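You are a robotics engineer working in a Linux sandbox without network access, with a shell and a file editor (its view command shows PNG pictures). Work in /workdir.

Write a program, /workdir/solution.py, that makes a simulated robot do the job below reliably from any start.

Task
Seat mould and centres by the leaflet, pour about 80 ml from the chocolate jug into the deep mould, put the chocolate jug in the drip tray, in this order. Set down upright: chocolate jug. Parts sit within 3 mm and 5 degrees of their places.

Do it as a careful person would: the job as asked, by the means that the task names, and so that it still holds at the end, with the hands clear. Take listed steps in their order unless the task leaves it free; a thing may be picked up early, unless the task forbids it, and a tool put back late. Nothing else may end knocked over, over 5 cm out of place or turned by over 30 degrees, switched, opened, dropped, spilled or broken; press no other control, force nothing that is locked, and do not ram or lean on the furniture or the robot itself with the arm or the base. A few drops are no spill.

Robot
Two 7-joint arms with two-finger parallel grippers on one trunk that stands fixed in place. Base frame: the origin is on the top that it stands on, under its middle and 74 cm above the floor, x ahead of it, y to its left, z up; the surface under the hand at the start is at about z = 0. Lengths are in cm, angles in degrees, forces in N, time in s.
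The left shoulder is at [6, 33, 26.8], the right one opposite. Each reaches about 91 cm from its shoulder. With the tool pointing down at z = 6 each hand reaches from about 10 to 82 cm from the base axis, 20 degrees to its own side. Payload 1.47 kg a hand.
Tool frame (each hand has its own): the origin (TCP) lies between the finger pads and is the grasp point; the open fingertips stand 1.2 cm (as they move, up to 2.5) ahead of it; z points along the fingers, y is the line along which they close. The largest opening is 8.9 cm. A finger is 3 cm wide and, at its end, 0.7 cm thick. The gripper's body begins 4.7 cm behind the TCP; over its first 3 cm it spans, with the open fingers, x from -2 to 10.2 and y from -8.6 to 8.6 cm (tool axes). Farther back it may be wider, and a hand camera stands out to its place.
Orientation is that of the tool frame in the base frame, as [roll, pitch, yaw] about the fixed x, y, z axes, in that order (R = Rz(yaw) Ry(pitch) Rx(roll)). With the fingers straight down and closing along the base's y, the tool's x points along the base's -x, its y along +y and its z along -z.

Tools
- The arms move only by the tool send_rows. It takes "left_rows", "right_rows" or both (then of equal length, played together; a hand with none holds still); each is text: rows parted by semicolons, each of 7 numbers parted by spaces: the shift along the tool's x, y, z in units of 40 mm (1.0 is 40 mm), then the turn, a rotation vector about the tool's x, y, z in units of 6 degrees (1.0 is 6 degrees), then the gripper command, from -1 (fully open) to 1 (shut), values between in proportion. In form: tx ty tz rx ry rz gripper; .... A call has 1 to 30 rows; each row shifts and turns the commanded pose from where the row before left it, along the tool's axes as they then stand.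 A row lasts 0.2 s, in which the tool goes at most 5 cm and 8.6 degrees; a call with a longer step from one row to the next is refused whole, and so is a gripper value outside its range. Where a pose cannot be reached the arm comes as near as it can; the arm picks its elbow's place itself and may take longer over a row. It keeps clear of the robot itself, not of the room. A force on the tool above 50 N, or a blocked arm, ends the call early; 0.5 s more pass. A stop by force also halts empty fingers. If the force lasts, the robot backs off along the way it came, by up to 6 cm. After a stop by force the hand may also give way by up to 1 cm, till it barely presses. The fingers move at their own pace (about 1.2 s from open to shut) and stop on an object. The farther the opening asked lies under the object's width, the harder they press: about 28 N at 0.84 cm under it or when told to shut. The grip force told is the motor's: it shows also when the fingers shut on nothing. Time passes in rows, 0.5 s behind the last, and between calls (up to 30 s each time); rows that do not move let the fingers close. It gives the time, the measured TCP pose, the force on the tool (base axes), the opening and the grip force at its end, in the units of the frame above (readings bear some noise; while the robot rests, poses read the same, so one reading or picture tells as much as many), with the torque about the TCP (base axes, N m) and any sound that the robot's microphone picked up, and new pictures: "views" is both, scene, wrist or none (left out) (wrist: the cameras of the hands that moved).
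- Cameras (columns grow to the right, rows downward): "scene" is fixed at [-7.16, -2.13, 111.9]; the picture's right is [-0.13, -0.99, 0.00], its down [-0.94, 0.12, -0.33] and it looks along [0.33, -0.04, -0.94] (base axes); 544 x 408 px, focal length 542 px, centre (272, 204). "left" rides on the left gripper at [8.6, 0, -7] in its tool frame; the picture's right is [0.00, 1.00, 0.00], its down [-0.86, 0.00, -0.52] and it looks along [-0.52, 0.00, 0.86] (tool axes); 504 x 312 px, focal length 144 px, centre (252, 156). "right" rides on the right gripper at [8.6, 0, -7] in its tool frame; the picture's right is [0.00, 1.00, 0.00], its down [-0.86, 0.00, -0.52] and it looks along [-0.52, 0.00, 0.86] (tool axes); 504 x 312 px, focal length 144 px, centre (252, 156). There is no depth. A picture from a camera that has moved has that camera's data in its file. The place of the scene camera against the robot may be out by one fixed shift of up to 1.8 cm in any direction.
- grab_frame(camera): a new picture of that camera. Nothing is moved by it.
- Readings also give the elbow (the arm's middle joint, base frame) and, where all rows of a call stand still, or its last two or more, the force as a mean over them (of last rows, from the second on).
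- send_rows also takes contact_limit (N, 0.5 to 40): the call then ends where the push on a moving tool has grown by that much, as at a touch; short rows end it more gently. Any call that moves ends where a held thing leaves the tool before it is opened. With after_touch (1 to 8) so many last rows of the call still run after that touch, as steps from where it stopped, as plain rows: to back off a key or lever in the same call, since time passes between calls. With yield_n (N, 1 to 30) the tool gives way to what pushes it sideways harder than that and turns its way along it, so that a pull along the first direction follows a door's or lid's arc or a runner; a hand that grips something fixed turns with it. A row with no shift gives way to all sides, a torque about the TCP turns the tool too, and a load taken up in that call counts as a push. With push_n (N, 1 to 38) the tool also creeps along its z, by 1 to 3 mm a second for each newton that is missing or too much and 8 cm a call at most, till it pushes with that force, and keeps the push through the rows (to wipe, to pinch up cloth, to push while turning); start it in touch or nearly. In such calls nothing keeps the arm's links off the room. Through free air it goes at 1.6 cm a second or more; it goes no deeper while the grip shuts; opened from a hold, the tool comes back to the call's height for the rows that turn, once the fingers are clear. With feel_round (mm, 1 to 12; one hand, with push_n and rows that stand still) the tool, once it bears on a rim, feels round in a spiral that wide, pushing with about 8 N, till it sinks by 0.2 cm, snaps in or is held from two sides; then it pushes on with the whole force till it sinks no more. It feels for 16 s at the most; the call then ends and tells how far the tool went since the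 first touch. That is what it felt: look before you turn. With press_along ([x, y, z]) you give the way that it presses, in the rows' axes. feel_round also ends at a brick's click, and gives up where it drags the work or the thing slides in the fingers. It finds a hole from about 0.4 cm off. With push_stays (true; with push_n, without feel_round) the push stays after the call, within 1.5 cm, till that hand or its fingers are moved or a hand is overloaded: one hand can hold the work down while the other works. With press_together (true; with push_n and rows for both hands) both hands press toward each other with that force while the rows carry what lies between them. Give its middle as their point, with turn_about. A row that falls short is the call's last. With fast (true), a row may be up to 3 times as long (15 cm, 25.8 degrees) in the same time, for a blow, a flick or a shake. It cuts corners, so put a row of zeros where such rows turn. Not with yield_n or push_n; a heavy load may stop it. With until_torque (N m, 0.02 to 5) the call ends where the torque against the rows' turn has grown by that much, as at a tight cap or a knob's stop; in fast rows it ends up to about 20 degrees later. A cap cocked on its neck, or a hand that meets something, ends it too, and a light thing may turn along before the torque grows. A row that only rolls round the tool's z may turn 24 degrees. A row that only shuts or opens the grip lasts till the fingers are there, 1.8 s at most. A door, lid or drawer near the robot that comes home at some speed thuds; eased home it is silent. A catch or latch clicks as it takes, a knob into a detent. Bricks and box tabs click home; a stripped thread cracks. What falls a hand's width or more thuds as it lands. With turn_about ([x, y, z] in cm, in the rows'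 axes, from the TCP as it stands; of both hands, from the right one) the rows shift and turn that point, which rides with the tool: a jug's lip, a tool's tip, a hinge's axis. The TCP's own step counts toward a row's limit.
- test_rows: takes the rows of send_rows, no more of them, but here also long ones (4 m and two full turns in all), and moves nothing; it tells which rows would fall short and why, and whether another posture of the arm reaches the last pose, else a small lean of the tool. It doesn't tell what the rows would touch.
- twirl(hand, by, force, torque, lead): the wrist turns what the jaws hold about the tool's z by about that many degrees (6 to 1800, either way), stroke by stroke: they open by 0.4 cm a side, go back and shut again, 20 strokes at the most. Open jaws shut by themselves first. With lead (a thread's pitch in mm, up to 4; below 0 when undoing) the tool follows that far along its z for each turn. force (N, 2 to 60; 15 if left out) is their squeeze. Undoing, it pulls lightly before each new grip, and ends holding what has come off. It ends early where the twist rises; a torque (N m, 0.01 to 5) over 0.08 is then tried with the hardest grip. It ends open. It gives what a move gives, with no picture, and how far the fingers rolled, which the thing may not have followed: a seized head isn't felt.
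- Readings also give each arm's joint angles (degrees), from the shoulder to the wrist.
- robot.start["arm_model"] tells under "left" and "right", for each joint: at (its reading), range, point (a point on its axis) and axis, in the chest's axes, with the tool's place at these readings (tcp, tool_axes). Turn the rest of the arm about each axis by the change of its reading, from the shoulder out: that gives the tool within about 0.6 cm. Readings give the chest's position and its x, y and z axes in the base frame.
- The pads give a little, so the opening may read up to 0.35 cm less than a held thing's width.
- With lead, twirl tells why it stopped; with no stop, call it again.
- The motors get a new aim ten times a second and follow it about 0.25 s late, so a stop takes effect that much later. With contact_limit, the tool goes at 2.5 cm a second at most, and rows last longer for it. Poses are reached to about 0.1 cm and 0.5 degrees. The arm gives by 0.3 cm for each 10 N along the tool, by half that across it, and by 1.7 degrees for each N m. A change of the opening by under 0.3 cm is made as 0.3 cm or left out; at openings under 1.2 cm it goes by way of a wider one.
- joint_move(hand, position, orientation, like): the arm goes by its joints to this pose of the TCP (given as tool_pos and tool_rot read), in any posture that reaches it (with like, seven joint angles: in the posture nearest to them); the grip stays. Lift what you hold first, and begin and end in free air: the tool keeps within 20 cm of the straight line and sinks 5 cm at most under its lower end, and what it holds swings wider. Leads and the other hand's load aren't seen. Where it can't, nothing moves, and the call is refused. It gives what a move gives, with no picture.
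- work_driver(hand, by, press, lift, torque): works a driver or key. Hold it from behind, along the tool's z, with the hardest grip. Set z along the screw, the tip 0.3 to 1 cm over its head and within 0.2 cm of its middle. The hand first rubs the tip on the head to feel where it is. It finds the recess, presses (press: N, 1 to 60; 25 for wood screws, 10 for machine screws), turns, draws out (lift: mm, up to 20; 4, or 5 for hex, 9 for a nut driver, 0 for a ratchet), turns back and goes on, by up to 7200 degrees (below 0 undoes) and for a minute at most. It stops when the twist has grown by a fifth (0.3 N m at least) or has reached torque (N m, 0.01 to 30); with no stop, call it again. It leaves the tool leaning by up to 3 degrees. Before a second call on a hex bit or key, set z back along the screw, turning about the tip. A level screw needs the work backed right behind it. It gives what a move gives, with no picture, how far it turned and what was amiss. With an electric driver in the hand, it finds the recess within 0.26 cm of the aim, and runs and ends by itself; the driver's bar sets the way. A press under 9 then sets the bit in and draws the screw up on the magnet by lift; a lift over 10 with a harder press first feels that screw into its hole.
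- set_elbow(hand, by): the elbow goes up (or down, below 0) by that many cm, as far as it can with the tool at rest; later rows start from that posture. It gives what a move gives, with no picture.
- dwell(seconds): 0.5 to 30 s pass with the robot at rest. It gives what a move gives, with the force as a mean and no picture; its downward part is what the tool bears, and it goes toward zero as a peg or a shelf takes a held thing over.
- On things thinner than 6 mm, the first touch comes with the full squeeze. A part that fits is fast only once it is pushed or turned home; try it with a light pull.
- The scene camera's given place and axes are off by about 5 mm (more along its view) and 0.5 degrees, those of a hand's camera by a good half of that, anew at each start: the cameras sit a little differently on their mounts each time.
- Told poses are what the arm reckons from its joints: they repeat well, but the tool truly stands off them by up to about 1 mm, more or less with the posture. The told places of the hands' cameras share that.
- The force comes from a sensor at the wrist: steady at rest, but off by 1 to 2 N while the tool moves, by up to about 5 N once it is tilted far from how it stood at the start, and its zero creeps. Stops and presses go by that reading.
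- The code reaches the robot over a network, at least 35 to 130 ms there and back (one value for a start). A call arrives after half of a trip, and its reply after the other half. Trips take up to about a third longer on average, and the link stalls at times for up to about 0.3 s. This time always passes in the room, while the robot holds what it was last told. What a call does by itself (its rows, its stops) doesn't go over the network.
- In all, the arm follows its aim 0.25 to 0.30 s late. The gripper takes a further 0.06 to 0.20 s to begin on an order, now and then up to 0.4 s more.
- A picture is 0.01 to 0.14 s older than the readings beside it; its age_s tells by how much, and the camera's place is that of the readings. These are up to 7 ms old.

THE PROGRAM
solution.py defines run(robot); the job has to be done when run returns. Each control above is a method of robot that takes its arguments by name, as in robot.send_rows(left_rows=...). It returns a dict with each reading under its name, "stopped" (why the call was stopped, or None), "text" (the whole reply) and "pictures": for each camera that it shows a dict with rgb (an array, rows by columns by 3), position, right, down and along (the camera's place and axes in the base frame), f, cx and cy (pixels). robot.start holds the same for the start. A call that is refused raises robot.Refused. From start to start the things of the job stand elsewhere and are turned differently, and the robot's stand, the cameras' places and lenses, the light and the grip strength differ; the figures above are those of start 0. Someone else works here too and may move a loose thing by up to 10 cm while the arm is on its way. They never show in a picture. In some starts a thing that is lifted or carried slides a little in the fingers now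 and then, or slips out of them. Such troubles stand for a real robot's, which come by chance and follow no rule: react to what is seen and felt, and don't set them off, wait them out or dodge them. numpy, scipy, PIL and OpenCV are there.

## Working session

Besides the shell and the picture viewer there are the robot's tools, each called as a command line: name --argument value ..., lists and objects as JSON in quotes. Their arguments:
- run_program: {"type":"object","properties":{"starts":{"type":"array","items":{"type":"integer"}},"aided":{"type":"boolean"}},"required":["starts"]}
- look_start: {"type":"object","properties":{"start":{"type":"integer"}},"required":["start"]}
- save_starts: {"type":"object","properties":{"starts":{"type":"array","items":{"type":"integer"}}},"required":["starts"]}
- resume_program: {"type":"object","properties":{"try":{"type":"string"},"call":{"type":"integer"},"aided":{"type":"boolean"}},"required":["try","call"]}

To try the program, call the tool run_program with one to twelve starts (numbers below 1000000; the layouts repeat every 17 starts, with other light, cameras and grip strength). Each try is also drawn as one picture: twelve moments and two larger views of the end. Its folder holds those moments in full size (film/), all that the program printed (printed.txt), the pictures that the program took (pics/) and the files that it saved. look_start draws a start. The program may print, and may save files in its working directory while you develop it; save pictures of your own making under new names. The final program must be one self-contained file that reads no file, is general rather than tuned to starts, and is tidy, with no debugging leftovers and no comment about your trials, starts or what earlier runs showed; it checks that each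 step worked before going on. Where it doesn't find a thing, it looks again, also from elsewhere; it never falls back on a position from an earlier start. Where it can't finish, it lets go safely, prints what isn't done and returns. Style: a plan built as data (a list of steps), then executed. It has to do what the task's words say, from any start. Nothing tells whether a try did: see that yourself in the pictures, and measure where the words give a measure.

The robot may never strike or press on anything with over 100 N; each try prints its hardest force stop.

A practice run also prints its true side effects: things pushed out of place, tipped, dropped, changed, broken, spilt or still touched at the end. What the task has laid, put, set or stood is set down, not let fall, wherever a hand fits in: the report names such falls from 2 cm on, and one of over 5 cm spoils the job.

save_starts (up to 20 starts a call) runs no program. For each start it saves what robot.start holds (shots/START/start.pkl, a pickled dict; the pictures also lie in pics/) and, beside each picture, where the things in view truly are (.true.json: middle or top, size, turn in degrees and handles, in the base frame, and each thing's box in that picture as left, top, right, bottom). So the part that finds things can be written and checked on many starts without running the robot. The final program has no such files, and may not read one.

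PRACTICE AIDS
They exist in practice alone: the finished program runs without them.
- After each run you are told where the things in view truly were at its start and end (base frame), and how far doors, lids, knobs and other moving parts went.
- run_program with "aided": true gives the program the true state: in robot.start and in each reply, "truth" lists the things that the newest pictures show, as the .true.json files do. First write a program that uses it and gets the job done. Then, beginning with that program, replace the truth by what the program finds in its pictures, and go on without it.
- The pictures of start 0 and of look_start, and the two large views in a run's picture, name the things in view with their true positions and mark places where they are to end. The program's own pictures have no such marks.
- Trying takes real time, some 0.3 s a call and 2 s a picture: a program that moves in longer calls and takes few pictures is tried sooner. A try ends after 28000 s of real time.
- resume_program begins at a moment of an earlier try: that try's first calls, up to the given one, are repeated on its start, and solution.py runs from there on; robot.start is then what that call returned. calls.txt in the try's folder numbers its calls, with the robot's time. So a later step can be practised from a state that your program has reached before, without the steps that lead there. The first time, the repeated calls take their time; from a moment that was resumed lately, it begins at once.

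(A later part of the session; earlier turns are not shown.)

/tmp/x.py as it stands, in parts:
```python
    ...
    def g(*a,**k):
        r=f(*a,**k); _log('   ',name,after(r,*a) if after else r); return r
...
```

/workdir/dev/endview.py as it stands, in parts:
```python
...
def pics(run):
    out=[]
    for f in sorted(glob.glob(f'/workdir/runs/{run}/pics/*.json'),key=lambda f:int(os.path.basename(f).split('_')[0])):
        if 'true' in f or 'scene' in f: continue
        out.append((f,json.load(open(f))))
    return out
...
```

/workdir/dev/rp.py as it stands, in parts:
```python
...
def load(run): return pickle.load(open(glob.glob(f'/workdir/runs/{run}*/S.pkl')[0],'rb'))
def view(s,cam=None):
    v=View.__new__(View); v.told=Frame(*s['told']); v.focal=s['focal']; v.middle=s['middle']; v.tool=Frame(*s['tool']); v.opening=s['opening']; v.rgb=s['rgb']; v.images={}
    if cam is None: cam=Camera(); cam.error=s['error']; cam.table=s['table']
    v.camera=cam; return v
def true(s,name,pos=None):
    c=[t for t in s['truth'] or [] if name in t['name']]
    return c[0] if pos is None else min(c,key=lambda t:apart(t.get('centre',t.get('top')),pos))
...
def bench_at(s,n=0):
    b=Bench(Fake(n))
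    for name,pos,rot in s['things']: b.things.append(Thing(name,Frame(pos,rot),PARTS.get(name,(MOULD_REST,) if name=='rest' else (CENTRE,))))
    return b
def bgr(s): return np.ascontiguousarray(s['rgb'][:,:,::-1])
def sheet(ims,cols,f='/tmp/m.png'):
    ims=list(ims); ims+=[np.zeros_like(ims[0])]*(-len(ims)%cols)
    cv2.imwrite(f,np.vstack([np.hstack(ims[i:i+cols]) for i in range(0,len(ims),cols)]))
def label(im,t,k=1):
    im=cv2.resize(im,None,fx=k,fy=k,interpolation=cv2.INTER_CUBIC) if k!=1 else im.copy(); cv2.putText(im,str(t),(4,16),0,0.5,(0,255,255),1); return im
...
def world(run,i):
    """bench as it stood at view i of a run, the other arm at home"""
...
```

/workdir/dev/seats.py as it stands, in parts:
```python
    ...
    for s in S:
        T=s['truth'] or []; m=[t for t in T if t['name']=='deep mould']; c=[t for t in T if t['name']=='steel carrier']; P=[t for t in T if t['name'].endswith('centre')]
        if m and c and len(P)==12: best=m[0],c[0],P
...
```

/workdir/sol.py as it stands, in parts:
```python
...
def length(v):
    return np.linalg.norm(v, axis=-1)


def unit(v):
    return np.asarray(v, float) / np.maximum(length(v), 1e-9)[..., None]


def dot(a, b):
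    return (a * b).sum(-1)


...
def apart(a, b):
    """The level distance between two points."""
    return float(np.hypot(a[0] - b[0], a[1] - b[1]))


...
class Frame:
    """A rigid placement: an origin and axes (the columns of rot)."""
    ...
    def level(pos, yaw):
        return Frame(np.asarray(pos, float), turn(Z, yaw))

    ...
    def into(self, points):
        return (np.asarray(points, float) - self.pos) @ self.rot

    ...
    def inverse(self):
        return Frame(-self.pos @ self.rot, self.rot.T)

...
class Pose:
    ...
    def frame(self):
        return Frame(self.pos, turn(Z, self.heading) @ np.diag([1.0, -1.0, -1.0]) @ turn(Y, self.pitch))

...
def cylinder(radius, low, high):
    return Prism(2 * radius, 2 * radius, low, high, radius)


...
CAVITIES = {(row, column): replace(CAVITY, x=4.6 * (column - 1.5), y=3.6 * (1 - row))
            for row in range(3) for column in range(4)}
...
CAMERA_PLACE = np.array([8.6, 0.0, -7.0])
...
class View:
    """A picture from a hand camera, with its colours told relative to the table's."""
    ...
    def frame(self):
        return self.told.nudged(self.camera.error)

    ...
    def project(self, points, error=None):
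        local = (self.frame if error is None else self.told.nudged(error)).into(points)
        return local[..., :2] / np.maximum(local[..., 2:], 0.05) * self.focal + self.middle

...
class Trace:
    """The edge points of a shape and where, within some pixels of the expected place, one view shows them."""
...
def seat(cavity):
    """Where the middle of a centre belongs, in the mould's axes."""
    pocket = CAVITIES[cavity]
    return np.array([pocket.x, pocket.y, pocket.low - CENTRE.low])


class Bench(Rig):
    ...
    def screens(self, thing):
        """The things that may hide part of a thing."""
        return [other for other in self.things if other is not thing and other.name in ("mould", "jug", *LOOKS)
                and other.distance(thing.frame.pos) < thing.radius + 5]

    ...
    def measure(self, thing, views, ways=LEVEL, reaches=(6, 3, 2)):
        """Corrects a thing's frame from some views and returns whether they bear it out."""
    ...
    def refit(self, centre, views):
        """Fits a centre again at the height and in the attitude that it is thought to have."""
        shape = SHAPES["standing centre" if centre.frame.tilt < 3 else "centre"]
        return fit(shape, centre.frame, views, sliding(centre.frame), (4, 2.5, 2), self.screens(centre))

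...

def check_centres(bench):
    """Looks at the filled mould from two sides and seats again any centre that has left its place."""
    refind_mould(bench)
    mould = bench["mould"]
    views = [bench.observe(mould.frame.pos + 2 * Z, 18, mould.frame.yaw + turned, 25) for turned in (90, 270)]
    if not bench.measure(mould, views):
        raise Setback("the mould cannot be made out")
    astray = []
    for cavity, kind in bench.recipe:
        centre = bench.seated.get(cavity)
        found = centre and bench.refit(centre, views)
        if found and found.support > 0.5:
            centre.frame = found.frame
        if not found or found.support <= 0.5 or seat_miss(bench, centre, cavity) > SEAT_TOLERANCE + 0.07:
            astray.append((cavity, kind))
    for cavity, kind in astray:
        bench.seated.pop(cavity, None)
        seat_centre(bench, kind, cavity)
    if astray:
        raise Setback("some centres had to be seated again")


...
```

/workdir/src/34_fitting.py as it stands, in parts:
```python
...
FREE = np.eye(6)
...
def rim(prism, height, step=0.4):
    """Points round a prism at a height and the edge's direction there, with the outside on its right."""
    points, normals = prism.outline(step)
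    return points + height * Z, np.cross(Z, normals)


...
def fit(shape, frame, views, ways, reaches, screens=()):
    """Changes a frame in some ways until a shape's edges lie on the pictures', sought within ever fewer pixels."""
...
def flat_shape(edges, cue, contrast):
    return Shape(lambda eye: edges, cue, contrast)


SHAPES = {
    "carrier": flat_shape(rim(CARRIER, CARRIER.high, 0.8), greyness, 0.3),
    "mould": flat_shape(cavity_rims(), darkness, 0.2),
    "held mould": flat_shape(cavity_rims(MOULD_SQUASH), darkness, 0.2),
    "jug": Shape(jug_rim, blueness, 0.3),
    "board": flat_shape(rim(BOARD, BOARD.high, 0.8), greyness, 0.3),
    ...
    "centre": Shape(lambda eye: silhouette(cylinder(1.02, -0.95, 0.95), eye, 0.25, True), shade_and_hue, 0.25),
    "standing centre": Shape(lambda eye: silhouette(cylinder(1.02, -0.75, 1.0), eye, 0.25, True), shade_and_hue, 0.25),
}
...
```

View /tmp/m.png

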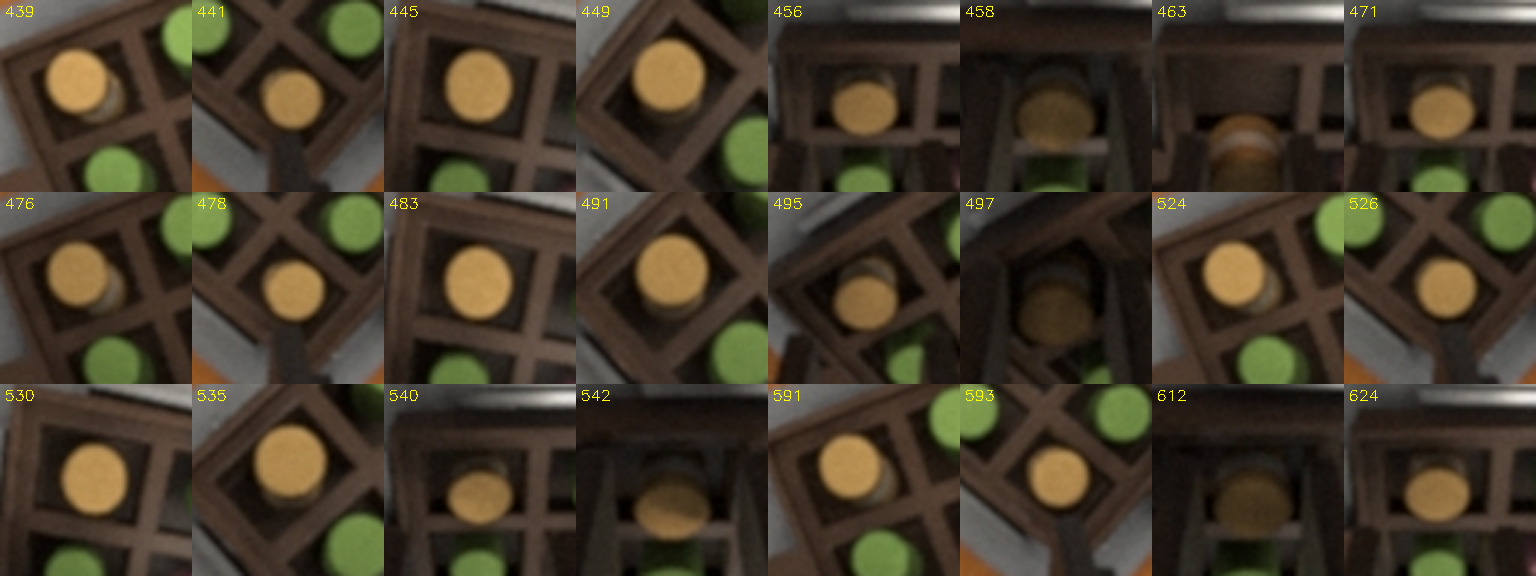

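```bash
cd /workdir && sed -n 1,52p src/30_views.py; sed -n 1,135p src/34_fitting.py
```

```text
# ---------------------------------------------------------------- pictures


class Camera:
    """What has been learnt of a hand camera: its mounting error and how it shows the table's colour."""

    def __init__(self):
        self.error = np.zeros(6)
        self.table = None


HAND_BODY = grid([-2.0, 2.1], [-7.0, 7.0], [-4.6, -8.0])


def hand_hulls(opening):
    """Convex pieces, in tool axes, that hide the scene from the hand's own camera."""
    tip, inner = fingertip(opening), opening / 2
    blade = grid([-1.5, 1.5], [inner, inner + 0.7], [tip, tip - 4.0])
    back = grid([-1.5, 1.5], [inner + 0.3, inner + 1.35], [tip - 1.9, tip - 5.5])
    link = np.concatenate([grid([-1.5, 1.8], [inner + 0.7, inner + 2.3], [tip - 4.0]),
                           grid([-1.5, 1.8], [min(inner + 0.7, 1.5 + inner / 2), 7.0 + inner / 2], [-6.0])])
    return [piece * (1, side, 1) for piece in (blade, back, link) for side in (1, -1)] + [HAND_BODY]


def strength(colours):
    return np.log(colours.max(-1) / colours.min(-1))


class View:
    """A picture from a hand camera, with its colours told relative to the table's."""

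    def __init__(self, picture, camera, tool, opening):
        axes = np.array([picture["right"], picture["down"], picture["along"]]).T
        self.told = Frame(np.array(picture["position"]), Rotation.from_matrix(axes).as_matrix())
        self.focal, self.middle = picture["f"], np.array([picture["cx"], picture["cy"]]) - 0.5
        self.camera, self.tool, self.opening = camera, tool, opening
        self.rgb, self.images = picture["rgb"], {}

    def table_colour(self):
        """The commonest strong colour on the plane in front of the robot."""
        pixels = self.project(grid(range(14, 56), range(-44, 45), [0.0]))
        colours = self.sample(self.rgb, pixels[self.shows(pixels)]) + 4
        strengths = strength(colours)
        return np.median(colours[abs(strengths - np.percentile(strengths, 75, method="nearest")) < 0.15], 0)

    @property
    def frame(self):
        return self.told.nudged(self.camera.error)

    @property
    def colours(self):
        return ((self.rgb + 4.0) / self.camera.table).astype(np.float32)
# ---------------------------------------------------------------- measuring things

# Ways in which a fit may change a frame: shifts along and turns about its own axes.
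FREE = np.eye(6)
LEVEL, SHIFTS, ROUND, ROLLING = FREE[[0, 1, 5]], FREE[:3], FREE[:5], FREE[1:4]
CAMERA_DOUBT = np.array([0.3, 0.3, 0.4, 0.35, 0.35, 0.35])
POSE_DOUBT = 0.04
LEAST_SUPPORT = {"carrier": 0.83, "board": 0.6, "tray": 0.55, "mould": 0.5, "jug": 0.45}


def rim(prism, height, step=0.4):
    """Points round a prism at a height and the edge's direction there, with the outside on its right."""
    points, normals = prism.outline(step)
    return points + height * Z, np.cross(Z, normals)


def silhouette(prism, eye, step=0.4, creases=False):
    """The outer edges of a prism as seen from an eye; with creases also the rest of the face that is turned to it."""
    points, normals = prism.outline(step)
    facing, along = dot(eye - points, normals) > 0, np.cross(Z, normals)
    edges = []
    for height, way, open_face in ((prism.high, 1, eye[2] > prism.high), (prism.low, -1, eye[2] < prism.low)):
        shown = (facing != open_face) | (creases and open_face)
        edges.append((points[shown] + height * Z, along[shown] * (way if open_face else -way)))
    if not prism.core.any() and facing.any():
        heights = np.arange(prism.low + step / 2, prism.high, step)[:, None] * Z
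        spread = np.degrees(np.arccos(prism.corner / apart(eye, (0, 0))))
        edges += [(prism.corner * toward(bearing(eye) + way * spread) + heights, np.tile(way * Z, (len(heights), 1)))
                  for way in (1, -1)]
    return joined(edges)


def joined(edges):
    return tuple(np.concatenate(part) for part in zip(*edges))


def in_sight(points, eye, screens):
    """Which points are not behind one of some things."""
    rays = points[:, None] + unit(eye - points)[:, None] * np.arange(0.4, 12, 0.4)[:, None]
    return np.all([np.ones(len(points), bool)] + [thing.distance(rays).min(1) > 0.1 for thing in screens], 0)


@dataclass(frozen=True)
class Shape:
    """What is fitted: edges(eye) in a thing's own axes, across which cue(colours) falls by at least `contrast`."""

    edges: object
    cue: object
    contrast: float


class Trace:
    """The edge points of a shape and where, within some pixels of the expected place, one view shows them."""

    def __init__(self, view, shape, frame, reach, screens=()):
        points, directions = shape.edges(frame.into(view.frame.pos))
        pixels = view.project(frame.out(points))
        along = unit(view.project(frame.out(points + 0.05 * directions)) - pixels)
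        normals = along @ [[0, 1], [-1, 0]]
        shown = view.shows(pixels + 2 * normals) & view.shows(pixels - 2 * normals)
        shown &= in_sight(frame.out(points), view.frame.pos, screens)
        self.view, self.points, self.normals = view, points[shown], normals[shown]
        offsets = np.arange(-reach - 1.5, reach + 1.6, 0.5)
        lines = pixels[shown, None] + offsets[:, None] * self.normals[:, None]
        image = view.filtered(shape.cue)
        profile = np.mean([view.sample(image, lines + side * along[shown, None]) for side in (-1, 0, 1)], 0)
        fall = profile[:, :-4] - profile[:, 4:]
        fall = (fall if fall.ndim == 2 else length(fall)) * view.shows(lines[:, 2:-2])
        peak = (fall * np.exp(-(offsets[2:-2] / reach) ** 2 / 2))[:, 1:-1].argmax(1) + 1
        before, top, after = (fall[np.arange(len(peak)), peak + i] for i in (-1, 0, 1))
        between = np.clip((after - before) / np.maximum(4 * top - 2 * before - 2 * after, 1e-6), -1, 1)
        self.found = pixels[shown] + (offsets[peak + 2] + between / 2)[:, None] * self.normals
        self.weights = ramp(top, shape.contrast / 2, shape.contrast)

    def misses(self, frame, error=None):
        return dot(self.view.project(frame.out(self.points), error) - self.found, self.normals)


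@dataclass(frozen=True)
class Fit:
    """A measured frame, the share of the edges in sight that bear it out, and how many those are."""

    frame: Frame
    support: float
    count: int

    @staticmethod
    def of(frame, traces):
        hits = np.concatenate([trace.weights * ramp(abs(trace.misses(frame)), 1.4, 0.7) for trace in traces])
        return Fit(frame, hits.sum() / max(len(hits), 1), len(hits))


def best_of(fits):
    return max(fits, key=lambda found: found.support)


def softened(misses, scale):
    """Residuals whose squares grow ever more slowly beyond a scale, so that stray edges count little."""
    return np.sign(misses) * scale * np.sqrt(np.log1p((misses / scale) ** 2))


def sliding(frame):
    """The ways of a level shift."""
    return np.pad(frame.rot[:2], ((0, 0), (0, 3)))


def fit(shape, frame, views, ways, reaches, screens=()):
    """Changes a frame in some ways until a shape's edges lie on the pictures', sought within ever fewer pixels."""
    for reach in reaches:
        traces = [Trace(view, shape, frame, reach, screens) for view in views]

        def residuals(change):
            moved = frame.nudged(change @ ways)
            return np.concatenate([*(trace.weights * softened(trace.misses(moved), reach / 4) for trace in traces),
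                                   change @ ways * (1, 1, 1, 0.03, 0.03, 0.03)])

        frame = frame.nudged(least_squares(residuals, np.zeros(len(ways)), method="lm", xtol=1e-3).x @ ways)
    return Fit.of(frame, traces)


def calibrate(shape, frame, views):
    """Finds a camera's mounting error from views of one level thing; each may be off as the arm's pose may be."""
    camera = views[0].camera
    for reach in (8, 4, 2):
        traces = [Trace(view, shape, frame, reach) for view in views]

        def residuals(values):
            moved, error, slips = frame.nudged(values[:3] @ LEVEL), values[3:9], values[9:].reshape(-1, 6)
            misses = [trace.weights * softened(trace.misses(moved, error + slip * POSE_DOUBT), reach / 4) / 0.5
                      for trace, slip in zip(traces, slips)]
            return np.concatenate([*misses, error / CAMERA_DOUBT, slips.ravel()])

        values = least_squares(residuals, np.r_[0, 0, 0, camera.error, np.zeros(6 * len(views))], method="lm").x
        frame, camera.error = frame.nudged(values[:3] @ LEVEL), values[3:9]
    return Fit.of(frame, traces)
```

```bash
cd /workdir && cat >> dev/endview.py <<'E'
def as_view(f,c,cam,opening):
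    c=dict(c,rgb=cv2.imread(f[:-4]+'png')[:,:,::-1].copy()); v=View(c,cam,None,opening)
    mount=Frame(CAMERA_PLACE,np.array([[0,1,0],[-0.856,0,-0.517],[-0.517,0,0.856]]).T); v.tool=v.told@mount.inverse(); return v
E
./py - <<'E'
from endview import *
P={int(os.path.basename(f).split('_')[0]):(f,c) for f,c in pics('060_start5030')}
S=load('061_start5030'); s=[s for s in S if 'check_centres' in s['tag'] and s['hand']=='left'][-1]
b,arm,_=world('061_start5030',S.index(s) if False else [i for i,x in enumerate(S) if x is s][0])
cam=view(s).camera; m=b['mould']; print(cam.error,m.frame.pos,m.frame.yaw)
for pair in ((439,441),(476,478),(524,526),(591,593)):
    V=[as_view(*P[n],cam,2.7) for n in pair]
    print(pair,b.measure(m,V),m.frame.pos)
    out=[]
    for cav in CAVITIES:
        p=m.frame.out(seat(cav)); c=min(b.centres,key=lambda c:apart(c.frame.pos,p)); c.frame=Frame.level(p,0)
        F=b.refit(c,V); out.append(f'{c.name[:5]} s{F.support:.2f}/{F.count} m{apart(F.frame.pos,p):.2f}')
        if apart(p,(29.4,-8))<1: print('   the one',out[-1],[(round(g.support,2),g.count,(g.frame.pos-p).round(2)[:2]) for g in (b.refit(c,[v]) for v in V)], (F.frame.pos-p))
    print('  ',' | '.join(out))
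E
```

```text
[ 0.08  0.04  0.7   0.27 -0.15  0.04] [21.8  -6.69  0.55] -161.43047293630377
(439, 441) True [21.7  -6.76  0.55]
   the one biscu s0.62/61 m0.22 [(np.float64(0.65), 32, array([-0.11, -0.18])), (np.float64(0.79), 29, array([-0.26, -0.15]))] [-0.17 -0.15  0.  ]
   biscu s0.62/61 m0.22 | marzi s0.62/56 m0.15 | biscu s0.60/66 m0.13 | marsh s0.65/64 m0.16 | marzi s0.61/66 m0.05 | marsh s0.62/68 m0.07 | marsh s0.69/68 m0.08 | marzi s0.79/64 m0.18 | marsh s0.60/66 m0.15 | biscu s0.64/66 m0.14 | marzi s0.84/66 m0.14 | biscu s0.69/64 m0.10
(476, 478) True [21.69 -6.78  0.55]
   the one biscu s0.62/61 m0.28 [(np.float64(0.64), 32, array([0.  , 0.01])), (np.float64(0.79), 29, array([-0.35, -0.05]))] [-0.28 -0.03  0.  ]
   biscu s0.62/61 m0.28 | marzi s0.64/56 m0.18 | biscu s0.56/66 m0.13 | marsh s0.65/64 m0.19 | marzi s0.62/66 m0.04 | marsh s0.68/68 m0.03 | marsh s0.69/68 m0.07 | marzi s0.74/64 m0.19 | marsh s0.60/66 m0.08 | biscu s0.64/66 m0.13 | marzi s0.85/66 m0.13 | biscu s0.66/64 m0.11
(524, 526) True [21.71 -6.75  0.55]
   the one biscu s0.62/61 m0.31 [(np.float64(0.65), 32, array([-0.1 ,  0.05])), (np.float64(0.78), 30, array([-0.4 , -0.05]))] [-0.3  -0.03  0.  ]
   biscu s0.62/61 m0.31 | marzi s0.65/56 m0.19 | biscu s0.56/66 m0.14 | marsh s0.68/64 m0.16 | marzi s0.59/66 m0.04 | marsh s0.68/68 m0.05 | marsh s0.71/66 m0.13 | marzi s0.75/64 m0.19 | marsh s0.59/66 m0.17 | biscu s0.63/66 m0.13 | marzi s0.85/66 m0.14 | biscu s0.67/64 m0.13
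(591, 593) True [21.71 -6.76  0.55]
   the one biscu s0.64/62 m0.42 [(np.float64(0.64), 32, array([-0.19,  0.01])), (np.float64(0.79), 30, array([-0.52, -0.08]))] [-0.41 -0.06  0.  ]
   biscu s0.64/62 m0.42 | marzi s0.67/56 m0.17 | biscu s0.56/66 m0.14 | marsh s0.67/64 m0.16 | marzi s0.62/66 m0.15 | marsh s0.66/68 m0.04 | marsh s0.74/68 m0.09 | marzi s0.69/64 m0.21 | marsh s0.64/66 m0.10 | biscu s0.63/66 m0.15 | marzi s0.82/66 m0.13 | biscu s0.66/64 m0.11
```

```bash
cd /workdir && cat > dev/chk.py <<'E'
"""cache of check/deliver views with truth"""
from rp import *
out=[]; dl=[]; st=[]
for d in sorted(glob.glob('/workdir/runs/0[4-9]*_start*')):
    if not os.path.exists(d+'/S.pkl'): continue
    try: S=pickle.load(open(d+'/S.pkl','rb'))
    except Exception: continue
    n=d.split('/')[-1]
    I=[i for i,s in enumerate(S) if s.get('tag','').startswith('observe<check_centres') and s.get('truth')]
    if len(I)>=2: out.append((n,S[I[0]],S[I[1]]))
    dl+=[(n,i,s) for i,s in enumerate(S) if s.get('tag','').startswith('deliver<') and s.get('truth')]
    T=[s.get('tag','').startswith('observe<study<') and bool(s.get('truth')) for s in S]
    i=0
    while i<len(S):
        if T[i]:
            j=i
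            while j<len(S) and T[j] and j-i<3: j+=1
            if j-i==3: st.append((n,i,S[i:j]))
            i=j
        else: i+=1
pickle.dump(out,open('/tmp/chk.pkl','wb')); pickle.dump(dl,open('/tmp/dl.pkl','wb')); pickle.dump(st,open('/tmp/st.pkl','wb')); print(len(out),len(dl),len(st))
E
./py dev/chk.py; cat > dev/chk2.py <<'E'
from rp import *
D=pickle.load(open('/tmp/chk.pkl','rb'))
def top(r,h): return flat_shape(rim(cylinder(r,0,0),h,0.25),shade_and_hue,0.25)
def topb(r,h): return flat_shape(rim(cylinder(r,0,0),h,0.25),brightness,0.25)
EST={'standing':SHAPES['standing centre'],'top':top(1.02,1.0),'topb':topb(1.02,1.0),'topb.95':topb(1.0,0.95)}
res={k:[] for k in ['joint',*EST]}; sup={k:[] for k in res}; dis={k:[] for k in EST}
for n,s0,s1 in D[int(sys.argv[1])::int(sys.argv[2])]:
    b=bench_at(s1); m=b['mould']; V=[view(s0),view(s1)]; f0=m.frame
    P=[t for t in s1['truth'] if t['name'].endswith('centre')]; tm=true(s1,'deep mould')
    if len(P)<12: continue
    TM=Frame.level(np.array(tm['centre'])*(1,1,0)+0.55*Z,f0.yaw)
    C={cav:min(b.centres,key=lambda c:apart(c.frame.pos,f0.out(seat(cav)))) for cav in CAVITIES}
    T={cav:TM.into(np.array(min(P,key=lambda t:apart(np.array(t['centre']),f0.out(seat(cav))))['centre'])) for cav in CAVITIES}
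    b.measure(m,V); F=[b.refit(C[c],V) for c in C]
    res['joint'].append([(m.frame.into(f.frame.pos)-T[c])[:2] for f,c in zip(F,C)]); sup['joint']+=[f.support for f in F]
    per={k:[] for k in EST}
    for v in V:
        m.frame=f0; b.measure(m,[v])
        for k,sh in EST.items():
            F=[fit(sh,Frame.level(m.frame.out(seat(c)),0),[v],FREE[:2],(4,2.5,2),b.screens(C[c])) for c in C]
            per[k].append([(m.frame.into(f.frame.pos)-T[c])[:2] for f,c in zip(F,C)]); sup[k]+=[f.support for f in F if f.count>10]
    for k in EST: res[k].append(np.mean(per[k],0)); dis[k].append(np.subtract(*per[k]))
for k,r in res.items():
    r=np.array(r); e=length(r); z=r-r.mean(1,keepdims=True)
    print(f'{k:9s} n{len(r)} sd {r.std((0,1))} demeaned {z.std():.3f} p99 {np.percentile(e,99):.2f} max {e.max():.2f} support mean {np.mean(sup[k]):.2f} p1 {np.percentile(sup[k],1):.2f}',f'disagree sd {np.std(dis[k]):.3f} max {length(np.array(dis[k])).max():.2f}' if k in dis else '', 'radial',np.mean([dot(x,unit(np.array([seat(c)[:2] for c in CAVITIES]))).mean() for x in r]).round(3))
E
grep -n "def flat_shape" -A4 src/34_fitting.py; time ./py dev/chk2.py 0 1
```

```text
54 714 206
176:def flat_shape(edges, cue, contrast):
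177-    return Shape(lambda eye: edges, cue, contrast)
178-
179-
180-SHAPES = {
joint     n54 sd [0.06 0.05] demeaned 0.049 p99 0.17 max 0.20 support mean 0.85 p1 0.57  radial 0.026
standing  n54 sd [0.07 0.06] demeaned 0.051 p99 0.18 max 0.21 support mean 0.87 p1 0.57 disagree sd 0.070 max 0.45 radial 0.031
top       n54 sd [0.07 0.05] demeaned 0.053 p99 0.17 max 0.21 support mean 0.87 p1 0.57 disagree sd 0.049 max 0.47 radial 0.043
topb      n54 sd [0.07 0.05] demeaned 0.053 p99 0.18 max 0.22 support mean 0.87 p1 0.55 disagree sd 0.054 max 0.49 radial 0.043
topb.95   n54 sd [0.1  0.05] demeaned 0.070 p99 0.23 max 0.28 support mean 0.78 p1 0.48 disagree sd 0.074 max 0.54 radial 0.064
real	2m42.758s
user	2m42.390s
sys	0m0.432s
```

```bash
cd /workdir && ./py - <<'E'
from rp import *
D=pickle.load(open('/tmp/chk.pkl','rb'))
E=np.array([s0['error'] for n,s0,s1 in D]); print(E.mean(0),E.std(0),abs(E).max(0))
for n,s0,s1 in D:
    if not(abs(s0['error'][2])>0.5 or '5030' in n): continue
    b=bench_at(s1); m=b['mould']; V=[view(s0),view(s1)]; f0=m.frame; tm=true(s1,'deep mould'); P=[t for t in s1['truth'] if t['name'].endswith('centre')]
    print(n,s0['hand'],s0['error'],s0['focal'],'true mould',tm['centre'])
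    for v in V:
        m.frame=f0; b.measure(m,[v],FREE); a=m.frame; m.frame=f0; b.measure(m,[v])
        print('   cam',v.frame.pos,'level fit',m.frame.pos,'free fit',a.pos,f'{a.tilt:.1f}')
        if '5030' in n:
            for cav in CAVITIES:
                p=m.frame.out(seat(cav)); c=min(b.centres,key=lambda c:apart(c.frame.pos,p)); c.frame=Frame.level(p,0); F=b.refit(c,[v]); t=np.array(min(P,key=lambda t:apart(np.array(t['centre']),p))['centre'])
                print('      ',c.name[:5],p[:2],f's{F.support:.2f}/{F.count}','rel',(F.frame.pos-p)[:2],'err',(F.frame.pos-t)[:2])
E
grep -E "SETBACK" -B7 runs/061_start5030/log.txt | grep -E "fit|SETB|studied|TRUTH" | cut -c1-190
```

```text
[-0.04  0.01 -0.13  0.04  0.08 -0.03] [0.17 0.16 0.37 0.15 0.19 0.08] [0.37 0.35 0.93 0.36 0.46 0.21]
041_start354 left [-0.06 -0.04 -0.66  0.03  0.02  0.04] 143.5 true mould [26.2, -2.3, 1.5]
   cam [27.2   2.3  20.61] level fit [26.07 -2.15  0.55] free fit [26.08 -2.13  0.61] 0.3
   cam [24.99 -6.54 20.71] level fit [26.1  -2.24  0.55] free fit [26.09 -2.26  0.63] 0.2
048_start348 right [-0.06 -0.12 -0.71 -0.05 -0.04 -0.15] 143.5 true mould [50.9, -1.1, 1.5]
   cam [54.96 -2.78 20.7 ] level fit [50.84 -1.16  0.55] free fit [50.86 -1.17  0.65] 0.1
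   cam [46.62  0.39 20.61] level fit [50.82 -1.11  0.55] free fit [50.8  -1.11  0.61] 0.3
049_start5005 left [-0.34 -0.05  0.52  0.   -0.15 -0.21] 143.5 true mould [32.6, -0.6, 1.5]
   cam [37.33  0.29 19.46] level fit [32.7  -0.54  0.55] free fit [32.72 -0.54  0.61] 0.3
   cam [28.23 -1.39 19.4 ] level fit [32.75 -0.5   0.55] free fit [32.73 -0.5   0.63] 0.1
049_start5008 left [-0.32  0.15 -0.53 -0.25  0.09 -0.14] 143.5 true mould [30.2, 7.7, 1.5]
   cam [35.04  7.69 20.52] level fit [30.3   7.75  0.55] free fit [30.3   7.74  0.65] 0.6
   cam [25.49  7.78 20.54] level fit [30.26  7.77  0.55] free fit [30.22  7.77  0.69] 0.1
049_start5009 left [-0.29  0.27 -0.51 -0.   -0.16 -0.06] 143.5 true mould [20.7, 3.3, 1.5]
   cam [24.38  6.54 20.48] level fit [20.77  3.32  0.55] free fit [20.78  3.37  0.71] 0.3
   cam [22.09 -1.25 20.  ] level fit [20.7   3.36  0.55] free fit [20.71  3.33  0.64] 0.2
049_start5010 left [ 0.02  0.19 -0.81 -0.01  0.46 -0.01] 143.5 true mould [35.7, 7.9, 1.5]
   cam [35.75 12.57 20.77] level fit [35.84  7.91  0.55] free fit [35.82  7.95  0.7 ] 0.3
   cam [36.01  3.02 20.78] level fit [35.76  7.87  0.55] free fit [35.75  7.84  0.67] 0.4
051_start5014 left [-0.08  0.17  0.66  0.1   0.14 -0.03] 143.5 true mould [28.0, -3.9, 1.5]
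   cam [27.62  0.93 19.39] level fit [27.94 -3.94  0.55] free fit [27.93 -3.88  0.69] 0.3
   cam [28.23 -8.76 19.39] level fit [27.94 -3.93  0.55] free fit [27.93 -3.97  0.69] 0.3
058_start7002 left [ 0.1   0.18 -0.93 -0.13 -0.13  0.06] 143.5 true mould [21.9, -6.7, 1.5]
   cam [21.8  -1.77 20.86] level fit [21.79 -6.57  0.55] free fit [21.79 -6.56  0.59] 0.2
   cam [25.82 -8.93 20.88] level fit [21.73 -6.68  0.55] free fit [21.74 -6.69  0.6 ] 0.5
059_start7084 left [ 0.05 -0.05 -0.92  0.11  0.37  0.1 ] 143.5 true mould [35.7, 7.9, 1.5]
   cam [35.44 12.41 20.88] level fit [35.62  7.9   0.55] free fit [35.62  7.92  0.64] 0.2
   cam [35.83  3.4  20.85] level fit [35.64  7.85  0.55] free fit [35.63  7.82  0.65] 0.5
061_start5023 right [ 0.09  0.3  -0.52 -0.22 -0.04 -0.11] 143.5 true mould [50.9, -1.2, 1.5]
   cam [55.65 -2.83 20.48] level fit [50.88 -1.2   0.55] free fit [50.91 -1.21  0.6 ] 0.7
   cam [46.49  0.4  20.47] level fit [50.91 -1.17  0.55] free fit [50.89 -1.16  0.59] 0.6
061_start5030 left [ 0.08  0.04  0.7   0.27 -0.15  0.04] 143.5 true mould [21.9, -6.7, 1.5]
   cam [21.91 -2.02 19.28] level fit [21.8  -6.7   0.55] free fit [21.8  -6.7   0.53] 0.3
       biscu [29.48 -7.92] s0.59/32 rel [0.12 0.03] err [0.11 0.01]
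       marzi [25.12 -9.38] s0.61/32 rel [ 0.14 -0.  ] err [0.07 0.02]
       biscu [ 20.76 -10.84] s0.61/32 rel [ 0.15 -0.12] err [ 0.11 -0.07]
       marsh [ 16.4  -12.31] s0.58/32 rel [-0.07  0.01] err [0.03 0.01]
       marzi [28.34 -4.51] s0.64/32 rel [0.07 0.09] err [0.01 0.08]
       marsh [23.98 -5.97] s0.58/34 rel [-0.26 -0.01] err [-0.18 -0.07]
       marsh [19.62 -7.43] s0.66/34 rel [-0.11 -0.02] err [-0.1  -0.05]
       marzi [15.26 -8.89] s0.62/32 rel [ 0.07 -0.2 ] err [ 0.02 -0.09]
       marsh [27.19 -1.09] s0.54/34 rel [-0.08 -0.13] err [-0.09 -0.12]
       biscu [22.83 -2.56] s0.54/24 rel [-0.04  0.1 ] err [-0.11  0.04]
       marzi [18.47 -4.02] s0.76/34 rel [-0.02  0.09] err [-0.05 -0.03]
       biscu [14.11 -5.48] s0.69/32 rel [-0.06 -0.18] err [-0.05 -0.06]
   cam [25.94 -9.06 19.29] level fit [21.84 -6.66  0.55] free fit [21.82 -6.65  0.49] 0.7
       biscu [29.53 -7.86] s0.79/29 rel [-0.31 -0.1 ] err [-0.29 -0.06]
       marzi [25.17 -9.33] s0.57/24 rel [-0.03 -0.1 ] err [-0.06 -0.04]
       biscu [ 20.81 -10.81] s0.59/34 rel [ 0.11 -0.11] err [ 0.12 -0.01]
       marsh [ 16.45 -12.28] s0.82/32 rel [-0.13  0.06] err [0.02 0.08]
       marzi [28.37 -4.45] s0.57/34 rel [ 0.11 -0.1 ] err [ 0.08 -0.05]
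       marsh [24.01 -5.92] s0.62/34 rel [-0.03 -0.03] err [ 0.09 -0.05]
       marsh [19.66 -7.4 ] s0.83/34 rel [-0.01 -0.03] err [ 0.04 -0.03]
       marzi [15.3  -8.87] s0.81/32 rel [-0.03 -0.1 ] err [-0.03  0.03]
       marsh [27.22 -1.04] s0.72/32 rel [ 0.04 -0.08] err [ 0.06 -0.02]
       biscu [22.86 -2.51] s0.68/32 rel [-0.08  0.01] err [-0.12 -0.01]
       marzi [18.5  -3.99] s0.90/32 rel [-0.05  0.06] err [-0.04 -0.03]
       biscu [14.15 -5.46] s0.68/32 rel [-0.1  -0.08] err [-0.05  0.06]
 195.8     fit standing centre [35] s0.96/49 [23.67 18.98  1.  ] y0.0 t0.0 moved[ 0.02 -0.06  0.  ] true [23.7 19.1  1. ] y-70.0 t0 d[-0.03 -0.12]
 199.9     TRUTH marshmallow centre [16.5 30.2  1. ] 0 -> [14.5 21.5  1. ] 0
 199.9     fit standing centre [36] s0.00/49 [23.67 18.98  1.  ] y0.0 t0.0 moved[0. 0. 0.] true [14.5 21.5  1. ] y-68.0 t0 d[ 9.17 -2.52]
 199.9 SETBACK the marshmallow centre is not where it should be between the fingers
 204.1 SETBACK the marshmallow centre is not to be seen where it was
 399.7     fit standing centre [61] s1.00/24 [33.63 11.15  1.  ] y0.0 t0.0 moved[-0.04  0.01  0.  ] true [33.7 11.2  1. ] y-146.0 t0 d[-0.07 -0.05]
 399.7     studied biscuit [33.63 11.15  1.  ] tilt 0 axis 0 true [33.7 11.2  1. ] y-146.0 t0 d[-0.07 -0.05] 12
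 404.0     fit standing centre [62] s0.47/49 [33.6  11.22  1.  ] y0.0 t0.0 moved[-0.02  0.07  0.  ] true [33.7 11.2  1. ] y-146.0 t0 d[-0.1   0.02]
 404.0 SETBACK the biscuit centre is no longer where it was
 407.1     fit standing centre [63] s1.00/24 [33.62 11.18  1.  ] y0.0 t0.0 moved[-0.04 -0.01  0.  ] true [33.7 11.2  1. ] y-146.0 t0 d[-0.08 -0.02]
 407.1     studied biscuit [33.62 11.18  1.  ] tilt 0 axis 0 true [33.7 11.2  1. ] y-146.0 t0 d[-0.08 -0.02] 12
 410.6     fit standing centre [64] s0.50/49 [33.59 11.21  1.  ] y0.0 t0.0 moved[-0.03  0.03  0.  ] true [33.7 11.2  1. ] y-146.0 t0 d[-0.11  0.01]
 410.6 SETBACK the biscuit centre is no longer where it was
 413.9     fit standing centre [65] s1.00/24 [33.64 11.18  1.  ] y0.0 t0.0 moved[-0.04  0.    0.  ] true [33.7 11.2  1. ] y-146.0 t0 d[-0.06 -0.02]
 413.9     studied biscuit [33.64 11.18  1.  ] tilt 0 axis 0 true [33.7 11.2  1. ] y-146.0 t0 d[-0.06 -0.02] 12
 418.0     fit standing centre [66] s0.44/49 [33.61 11.18  1.  ] y0.0 t0.0 moved[-0.03 -0.    0.  ] true [33.7 11.2  1. ] y-146.0 t0 d[-0.09 -0.02]
 418.0 SETBACK the biscuit centre is no longer where it was
```

```bash
cd /workdir && ./py - <<'E'
from rp import *
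D=pickle.load(open('/tmp/chk.pkl','rb'))
ims=[]
for name in ('061_start5030','058_start7002'):
  n,s0,s1=[d for d in D if d[0]==name][0]
  b=bench_at(s1); m=b['mould']; P=[t for t in s1['truth'] if t['name'].endswith('centre')]
  print(s0['table'])
  for s,cavs in ((s1,[(0,0),(0,1),(1,1)]),(s0,[(0,0)])):
    v=view(s); b.measure(m,[v])
    for cav in cavs:
        p=m.frame.out(seat(cav)); c=min(b.centres,key=lambda c:apart(c.frame.pos,p)); c.frame=Frame.level(p,0); F=b.refit(c,[v])
        T=Trace(v,SHAPES['standing centre'],F.frame,2,b.screens(c)); o=v.project(p+0.5*Z).round().astype(int)-20; k=10
        im=cv2.resize(bgr(s)[o[1]:o[1]+40,o[0]:o[0]+40],None,fx=k,fy=k,interpolation=cv2.INTER_CUBIC); im=cv2.convertScaleAbs(im,alpha=1.3)
        for a,f,w in zip(v.project(F.frame.out(T.points)),T.found,T.weights):
            cv2.circle(im,tuple(((a-o+0.5)*k).astype(int).tolist()),2,(255,255,0),-1); cv2.circle(im,tuple(((f-o+0.5)*k).astype(int).tolist()),2,(0,0,255) if w>0.5 else (255,0,255),-1)
        ims.append(label(im,f'{name[-4:]} {cav} s{F.support:.2f}'))
sheet(ims,4)
E
```

```text
[166.   101.77  45.21]
[140.2   90.31  42.84]
```

View /tmp/m.png

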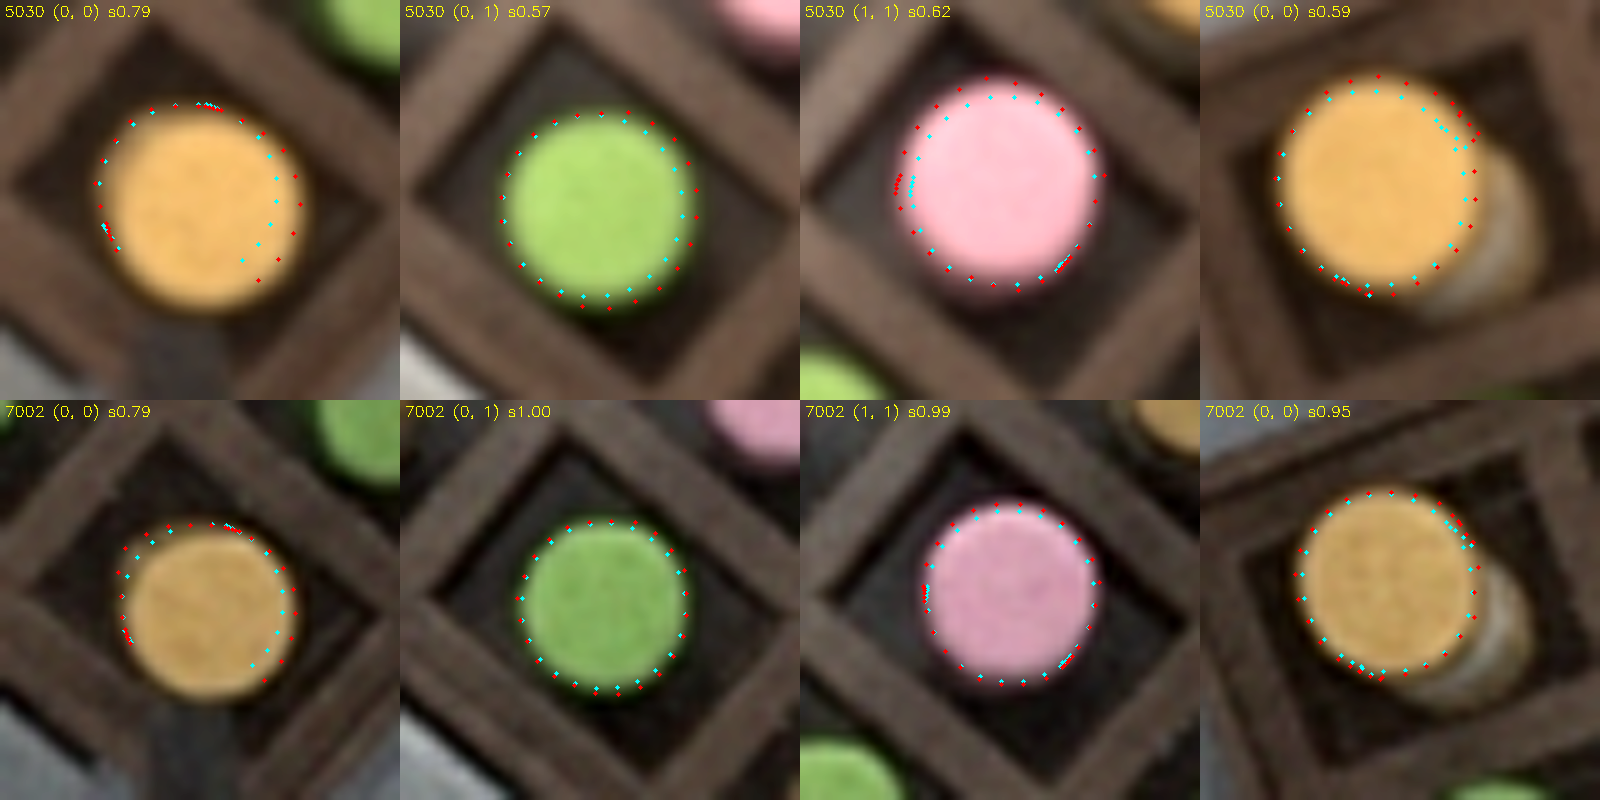

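```bash
cd /workdir && cat > dev/chk3.py <<'E'
from rp import *
lin=lambda c:c[...,0]+c[...,1]
sq=lambda c:(c[...,0]+c[...,1])**2/2
def top(cue,k,r=1.02,h=1.0): return flat_shape(rim(cylinder(r,0,0),h,0.25),cue,k)
EST={'standing':SHAPES['standing centre'],'lin':top(lin,0.25),'sq':top(sq,0.15),'sq r1':top(sq,0.15,1.0),'lin h1.08':top(lin,0.25,1.02,1.08)}
res={k:[] for k in EST}; sup={k:[] for k in EST}; rad={k:[] for k in EST}; who=[]
if sys.argv[1]=='chk': items=[(n,s,None) for n,s0,s1 in pickle.load(open('/tmp/chk.pkl','rb'))[1::2] for s in (s0,s1)]
else: items=[(n,s,1) for n,i,s in pickle.load(open('/tmp/dl.pkl','rb'))]
for n,s,one in items:
    b=bench_at(s); m=b['mould']; v=view(s); P=[t for t in s['truth'] if t['name'].endswith('centre')]; tm=true(s,'deep mould')
    if not b.measure(m,[v],reaches=(4,2)): continue
    for cav in ([min(CAVITIES,key=lambda c:apart(m.frame.out(seat(c)),v.tool.pos))] if one else CAVITIES):
        p=m.frame.out(seat(cav)); t=min(P,key=lambda t:apart(np.array(t['centre']),p)); T=np.array(t['centre'])
        if apart(T,p)>0.6 or 5<t['tilt']<175: continue
        c=min(b.centres,key=lambda c:apart(c.frame.pos,p)); c.frame=Frame.level(p,0); who.append((n,cav,t['name'][:5]))
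        for k,sh in EST.items():
            F=fit(sh,c.frame,[v],FREE[:2],(4,2.5,2),b.screens(c)); e=((F.frame.pos-m.frame.pos)-(T-np.array(tm['centre'])))[:2]
            res[k].append(e); sup[k].append((F.support,F.count)); rad[k].append(e@unit((p-v.frame.pos)[:2]))
for k,r in res.items():
    r=np.array(r); s=np.array(sup[k]); ok=s[:,1]>=12; e=length(r)[ok]; W=[w for w,o in zip(who,ok) if o]
    print(f'{k:10s} n{ok.sum()}/{len(r)} rms {np.sqrt((r[ok]**2).mean()):.3f} p99 {np.percentile(e,99):.2f} max {e.max():.2f} {W[e.argmax()]} support mean {s[ok,0].mean():.2f} p1 {np.percentile(s[ok,0],1):.2f} min {s[ok,0].min():.2f} away-from-camera {np.mean(np.array(rad[k])[ok]):.3f}; 5030 max',max([x for x,w in zip(e,W) if "5030" in w[0]],default=0).__round__(2))
E
(./py dev/chk3.py chk > /tmp/c3a.txt 2>&1 &); ./py dev/chk3.py dl > /tmp/c3b.txt 2>&1; sleep 5; cat /tmp/c3a.txt; echo; cat /tmp/c3b.txt
```

```text
standing   n648/648 rms 0.070 p99 0.22 max 0.38 ('045_start345', (0, 0), 'biscu') support mean 0.86 p1 0.55 min 0.47 away-from-camera 0.008; 5030 max 0.25
lin        n648/648 rms 0.052 p99 0.14 max 0.17 ('041_start341', (2, 3), 'biscu') support mean 0.98 p1 0.81 min 0.62 away-from-camera 0.026; 5030 max 0.15
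sq         n648/648 rms 0.051 p99 0.14 max 0.16 ('041_start341', (2, 3), 'biscu') support mean 0.99 p1 0.85 min 0.73 away-from-camera 0.023; 5030 max 0.13
sq r1      n648/648 rms 0.052 p99 0.14 max 0.16 ('041_start341', (2, 3), 'biscu') support mean 1.00 p1 0.96 min 0.91 away-from-camera 0.026; 5030 max 0.13
lin h1.08  n648/648 rms 0.047 p99 0.14 max 0.15 ('059_start7000', (2, 0), 'marsh') support mean 0.99 p1 0.85 min 0.64 away-from-camera -0.007; 5030 max 0.13

standing   n714/714 rms 0.062 p99 0.18 max 0.25 ('049_start5009', (1, 3), 'marzi') support mean 0.89 p1 0.63 min 0.55 away-from-camera 0.016; 5030 max 0.1
lin        n714/714 rms 0.059 p99 0.17 max 0.24 ('049_start5009', (1, 3), 'marzi') support mean 0.97 p1 0.79 min 0.75 away-from-camera 0.027; 5030 max 0.13
sq         n714/714 rms 0.065 p99 0.20 max 0.25 ('058_start7068', (2, 0), 'marsh') support mean 0.97 p1 0.69 min 0.64 away-from-camera 0.040; 5030 max 0.13
sq r1      n714/714 rms 0.061 p99 0.18 max 0.24 ('049_start5009', (1, 3), 'marzi') support mean 0.99 p1 0.83 min 0.70 away-from-camera 0.033; 5030 max 0.13
lin h1.08  n714/714 rms 0.059 p99 0.18 max 0.26 ('058_start7029', (2, 0), 'marsh') support mean 0.97 p1 0.77 min 0.71 away-from-camera -0.025; 5030 max 0.16
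```

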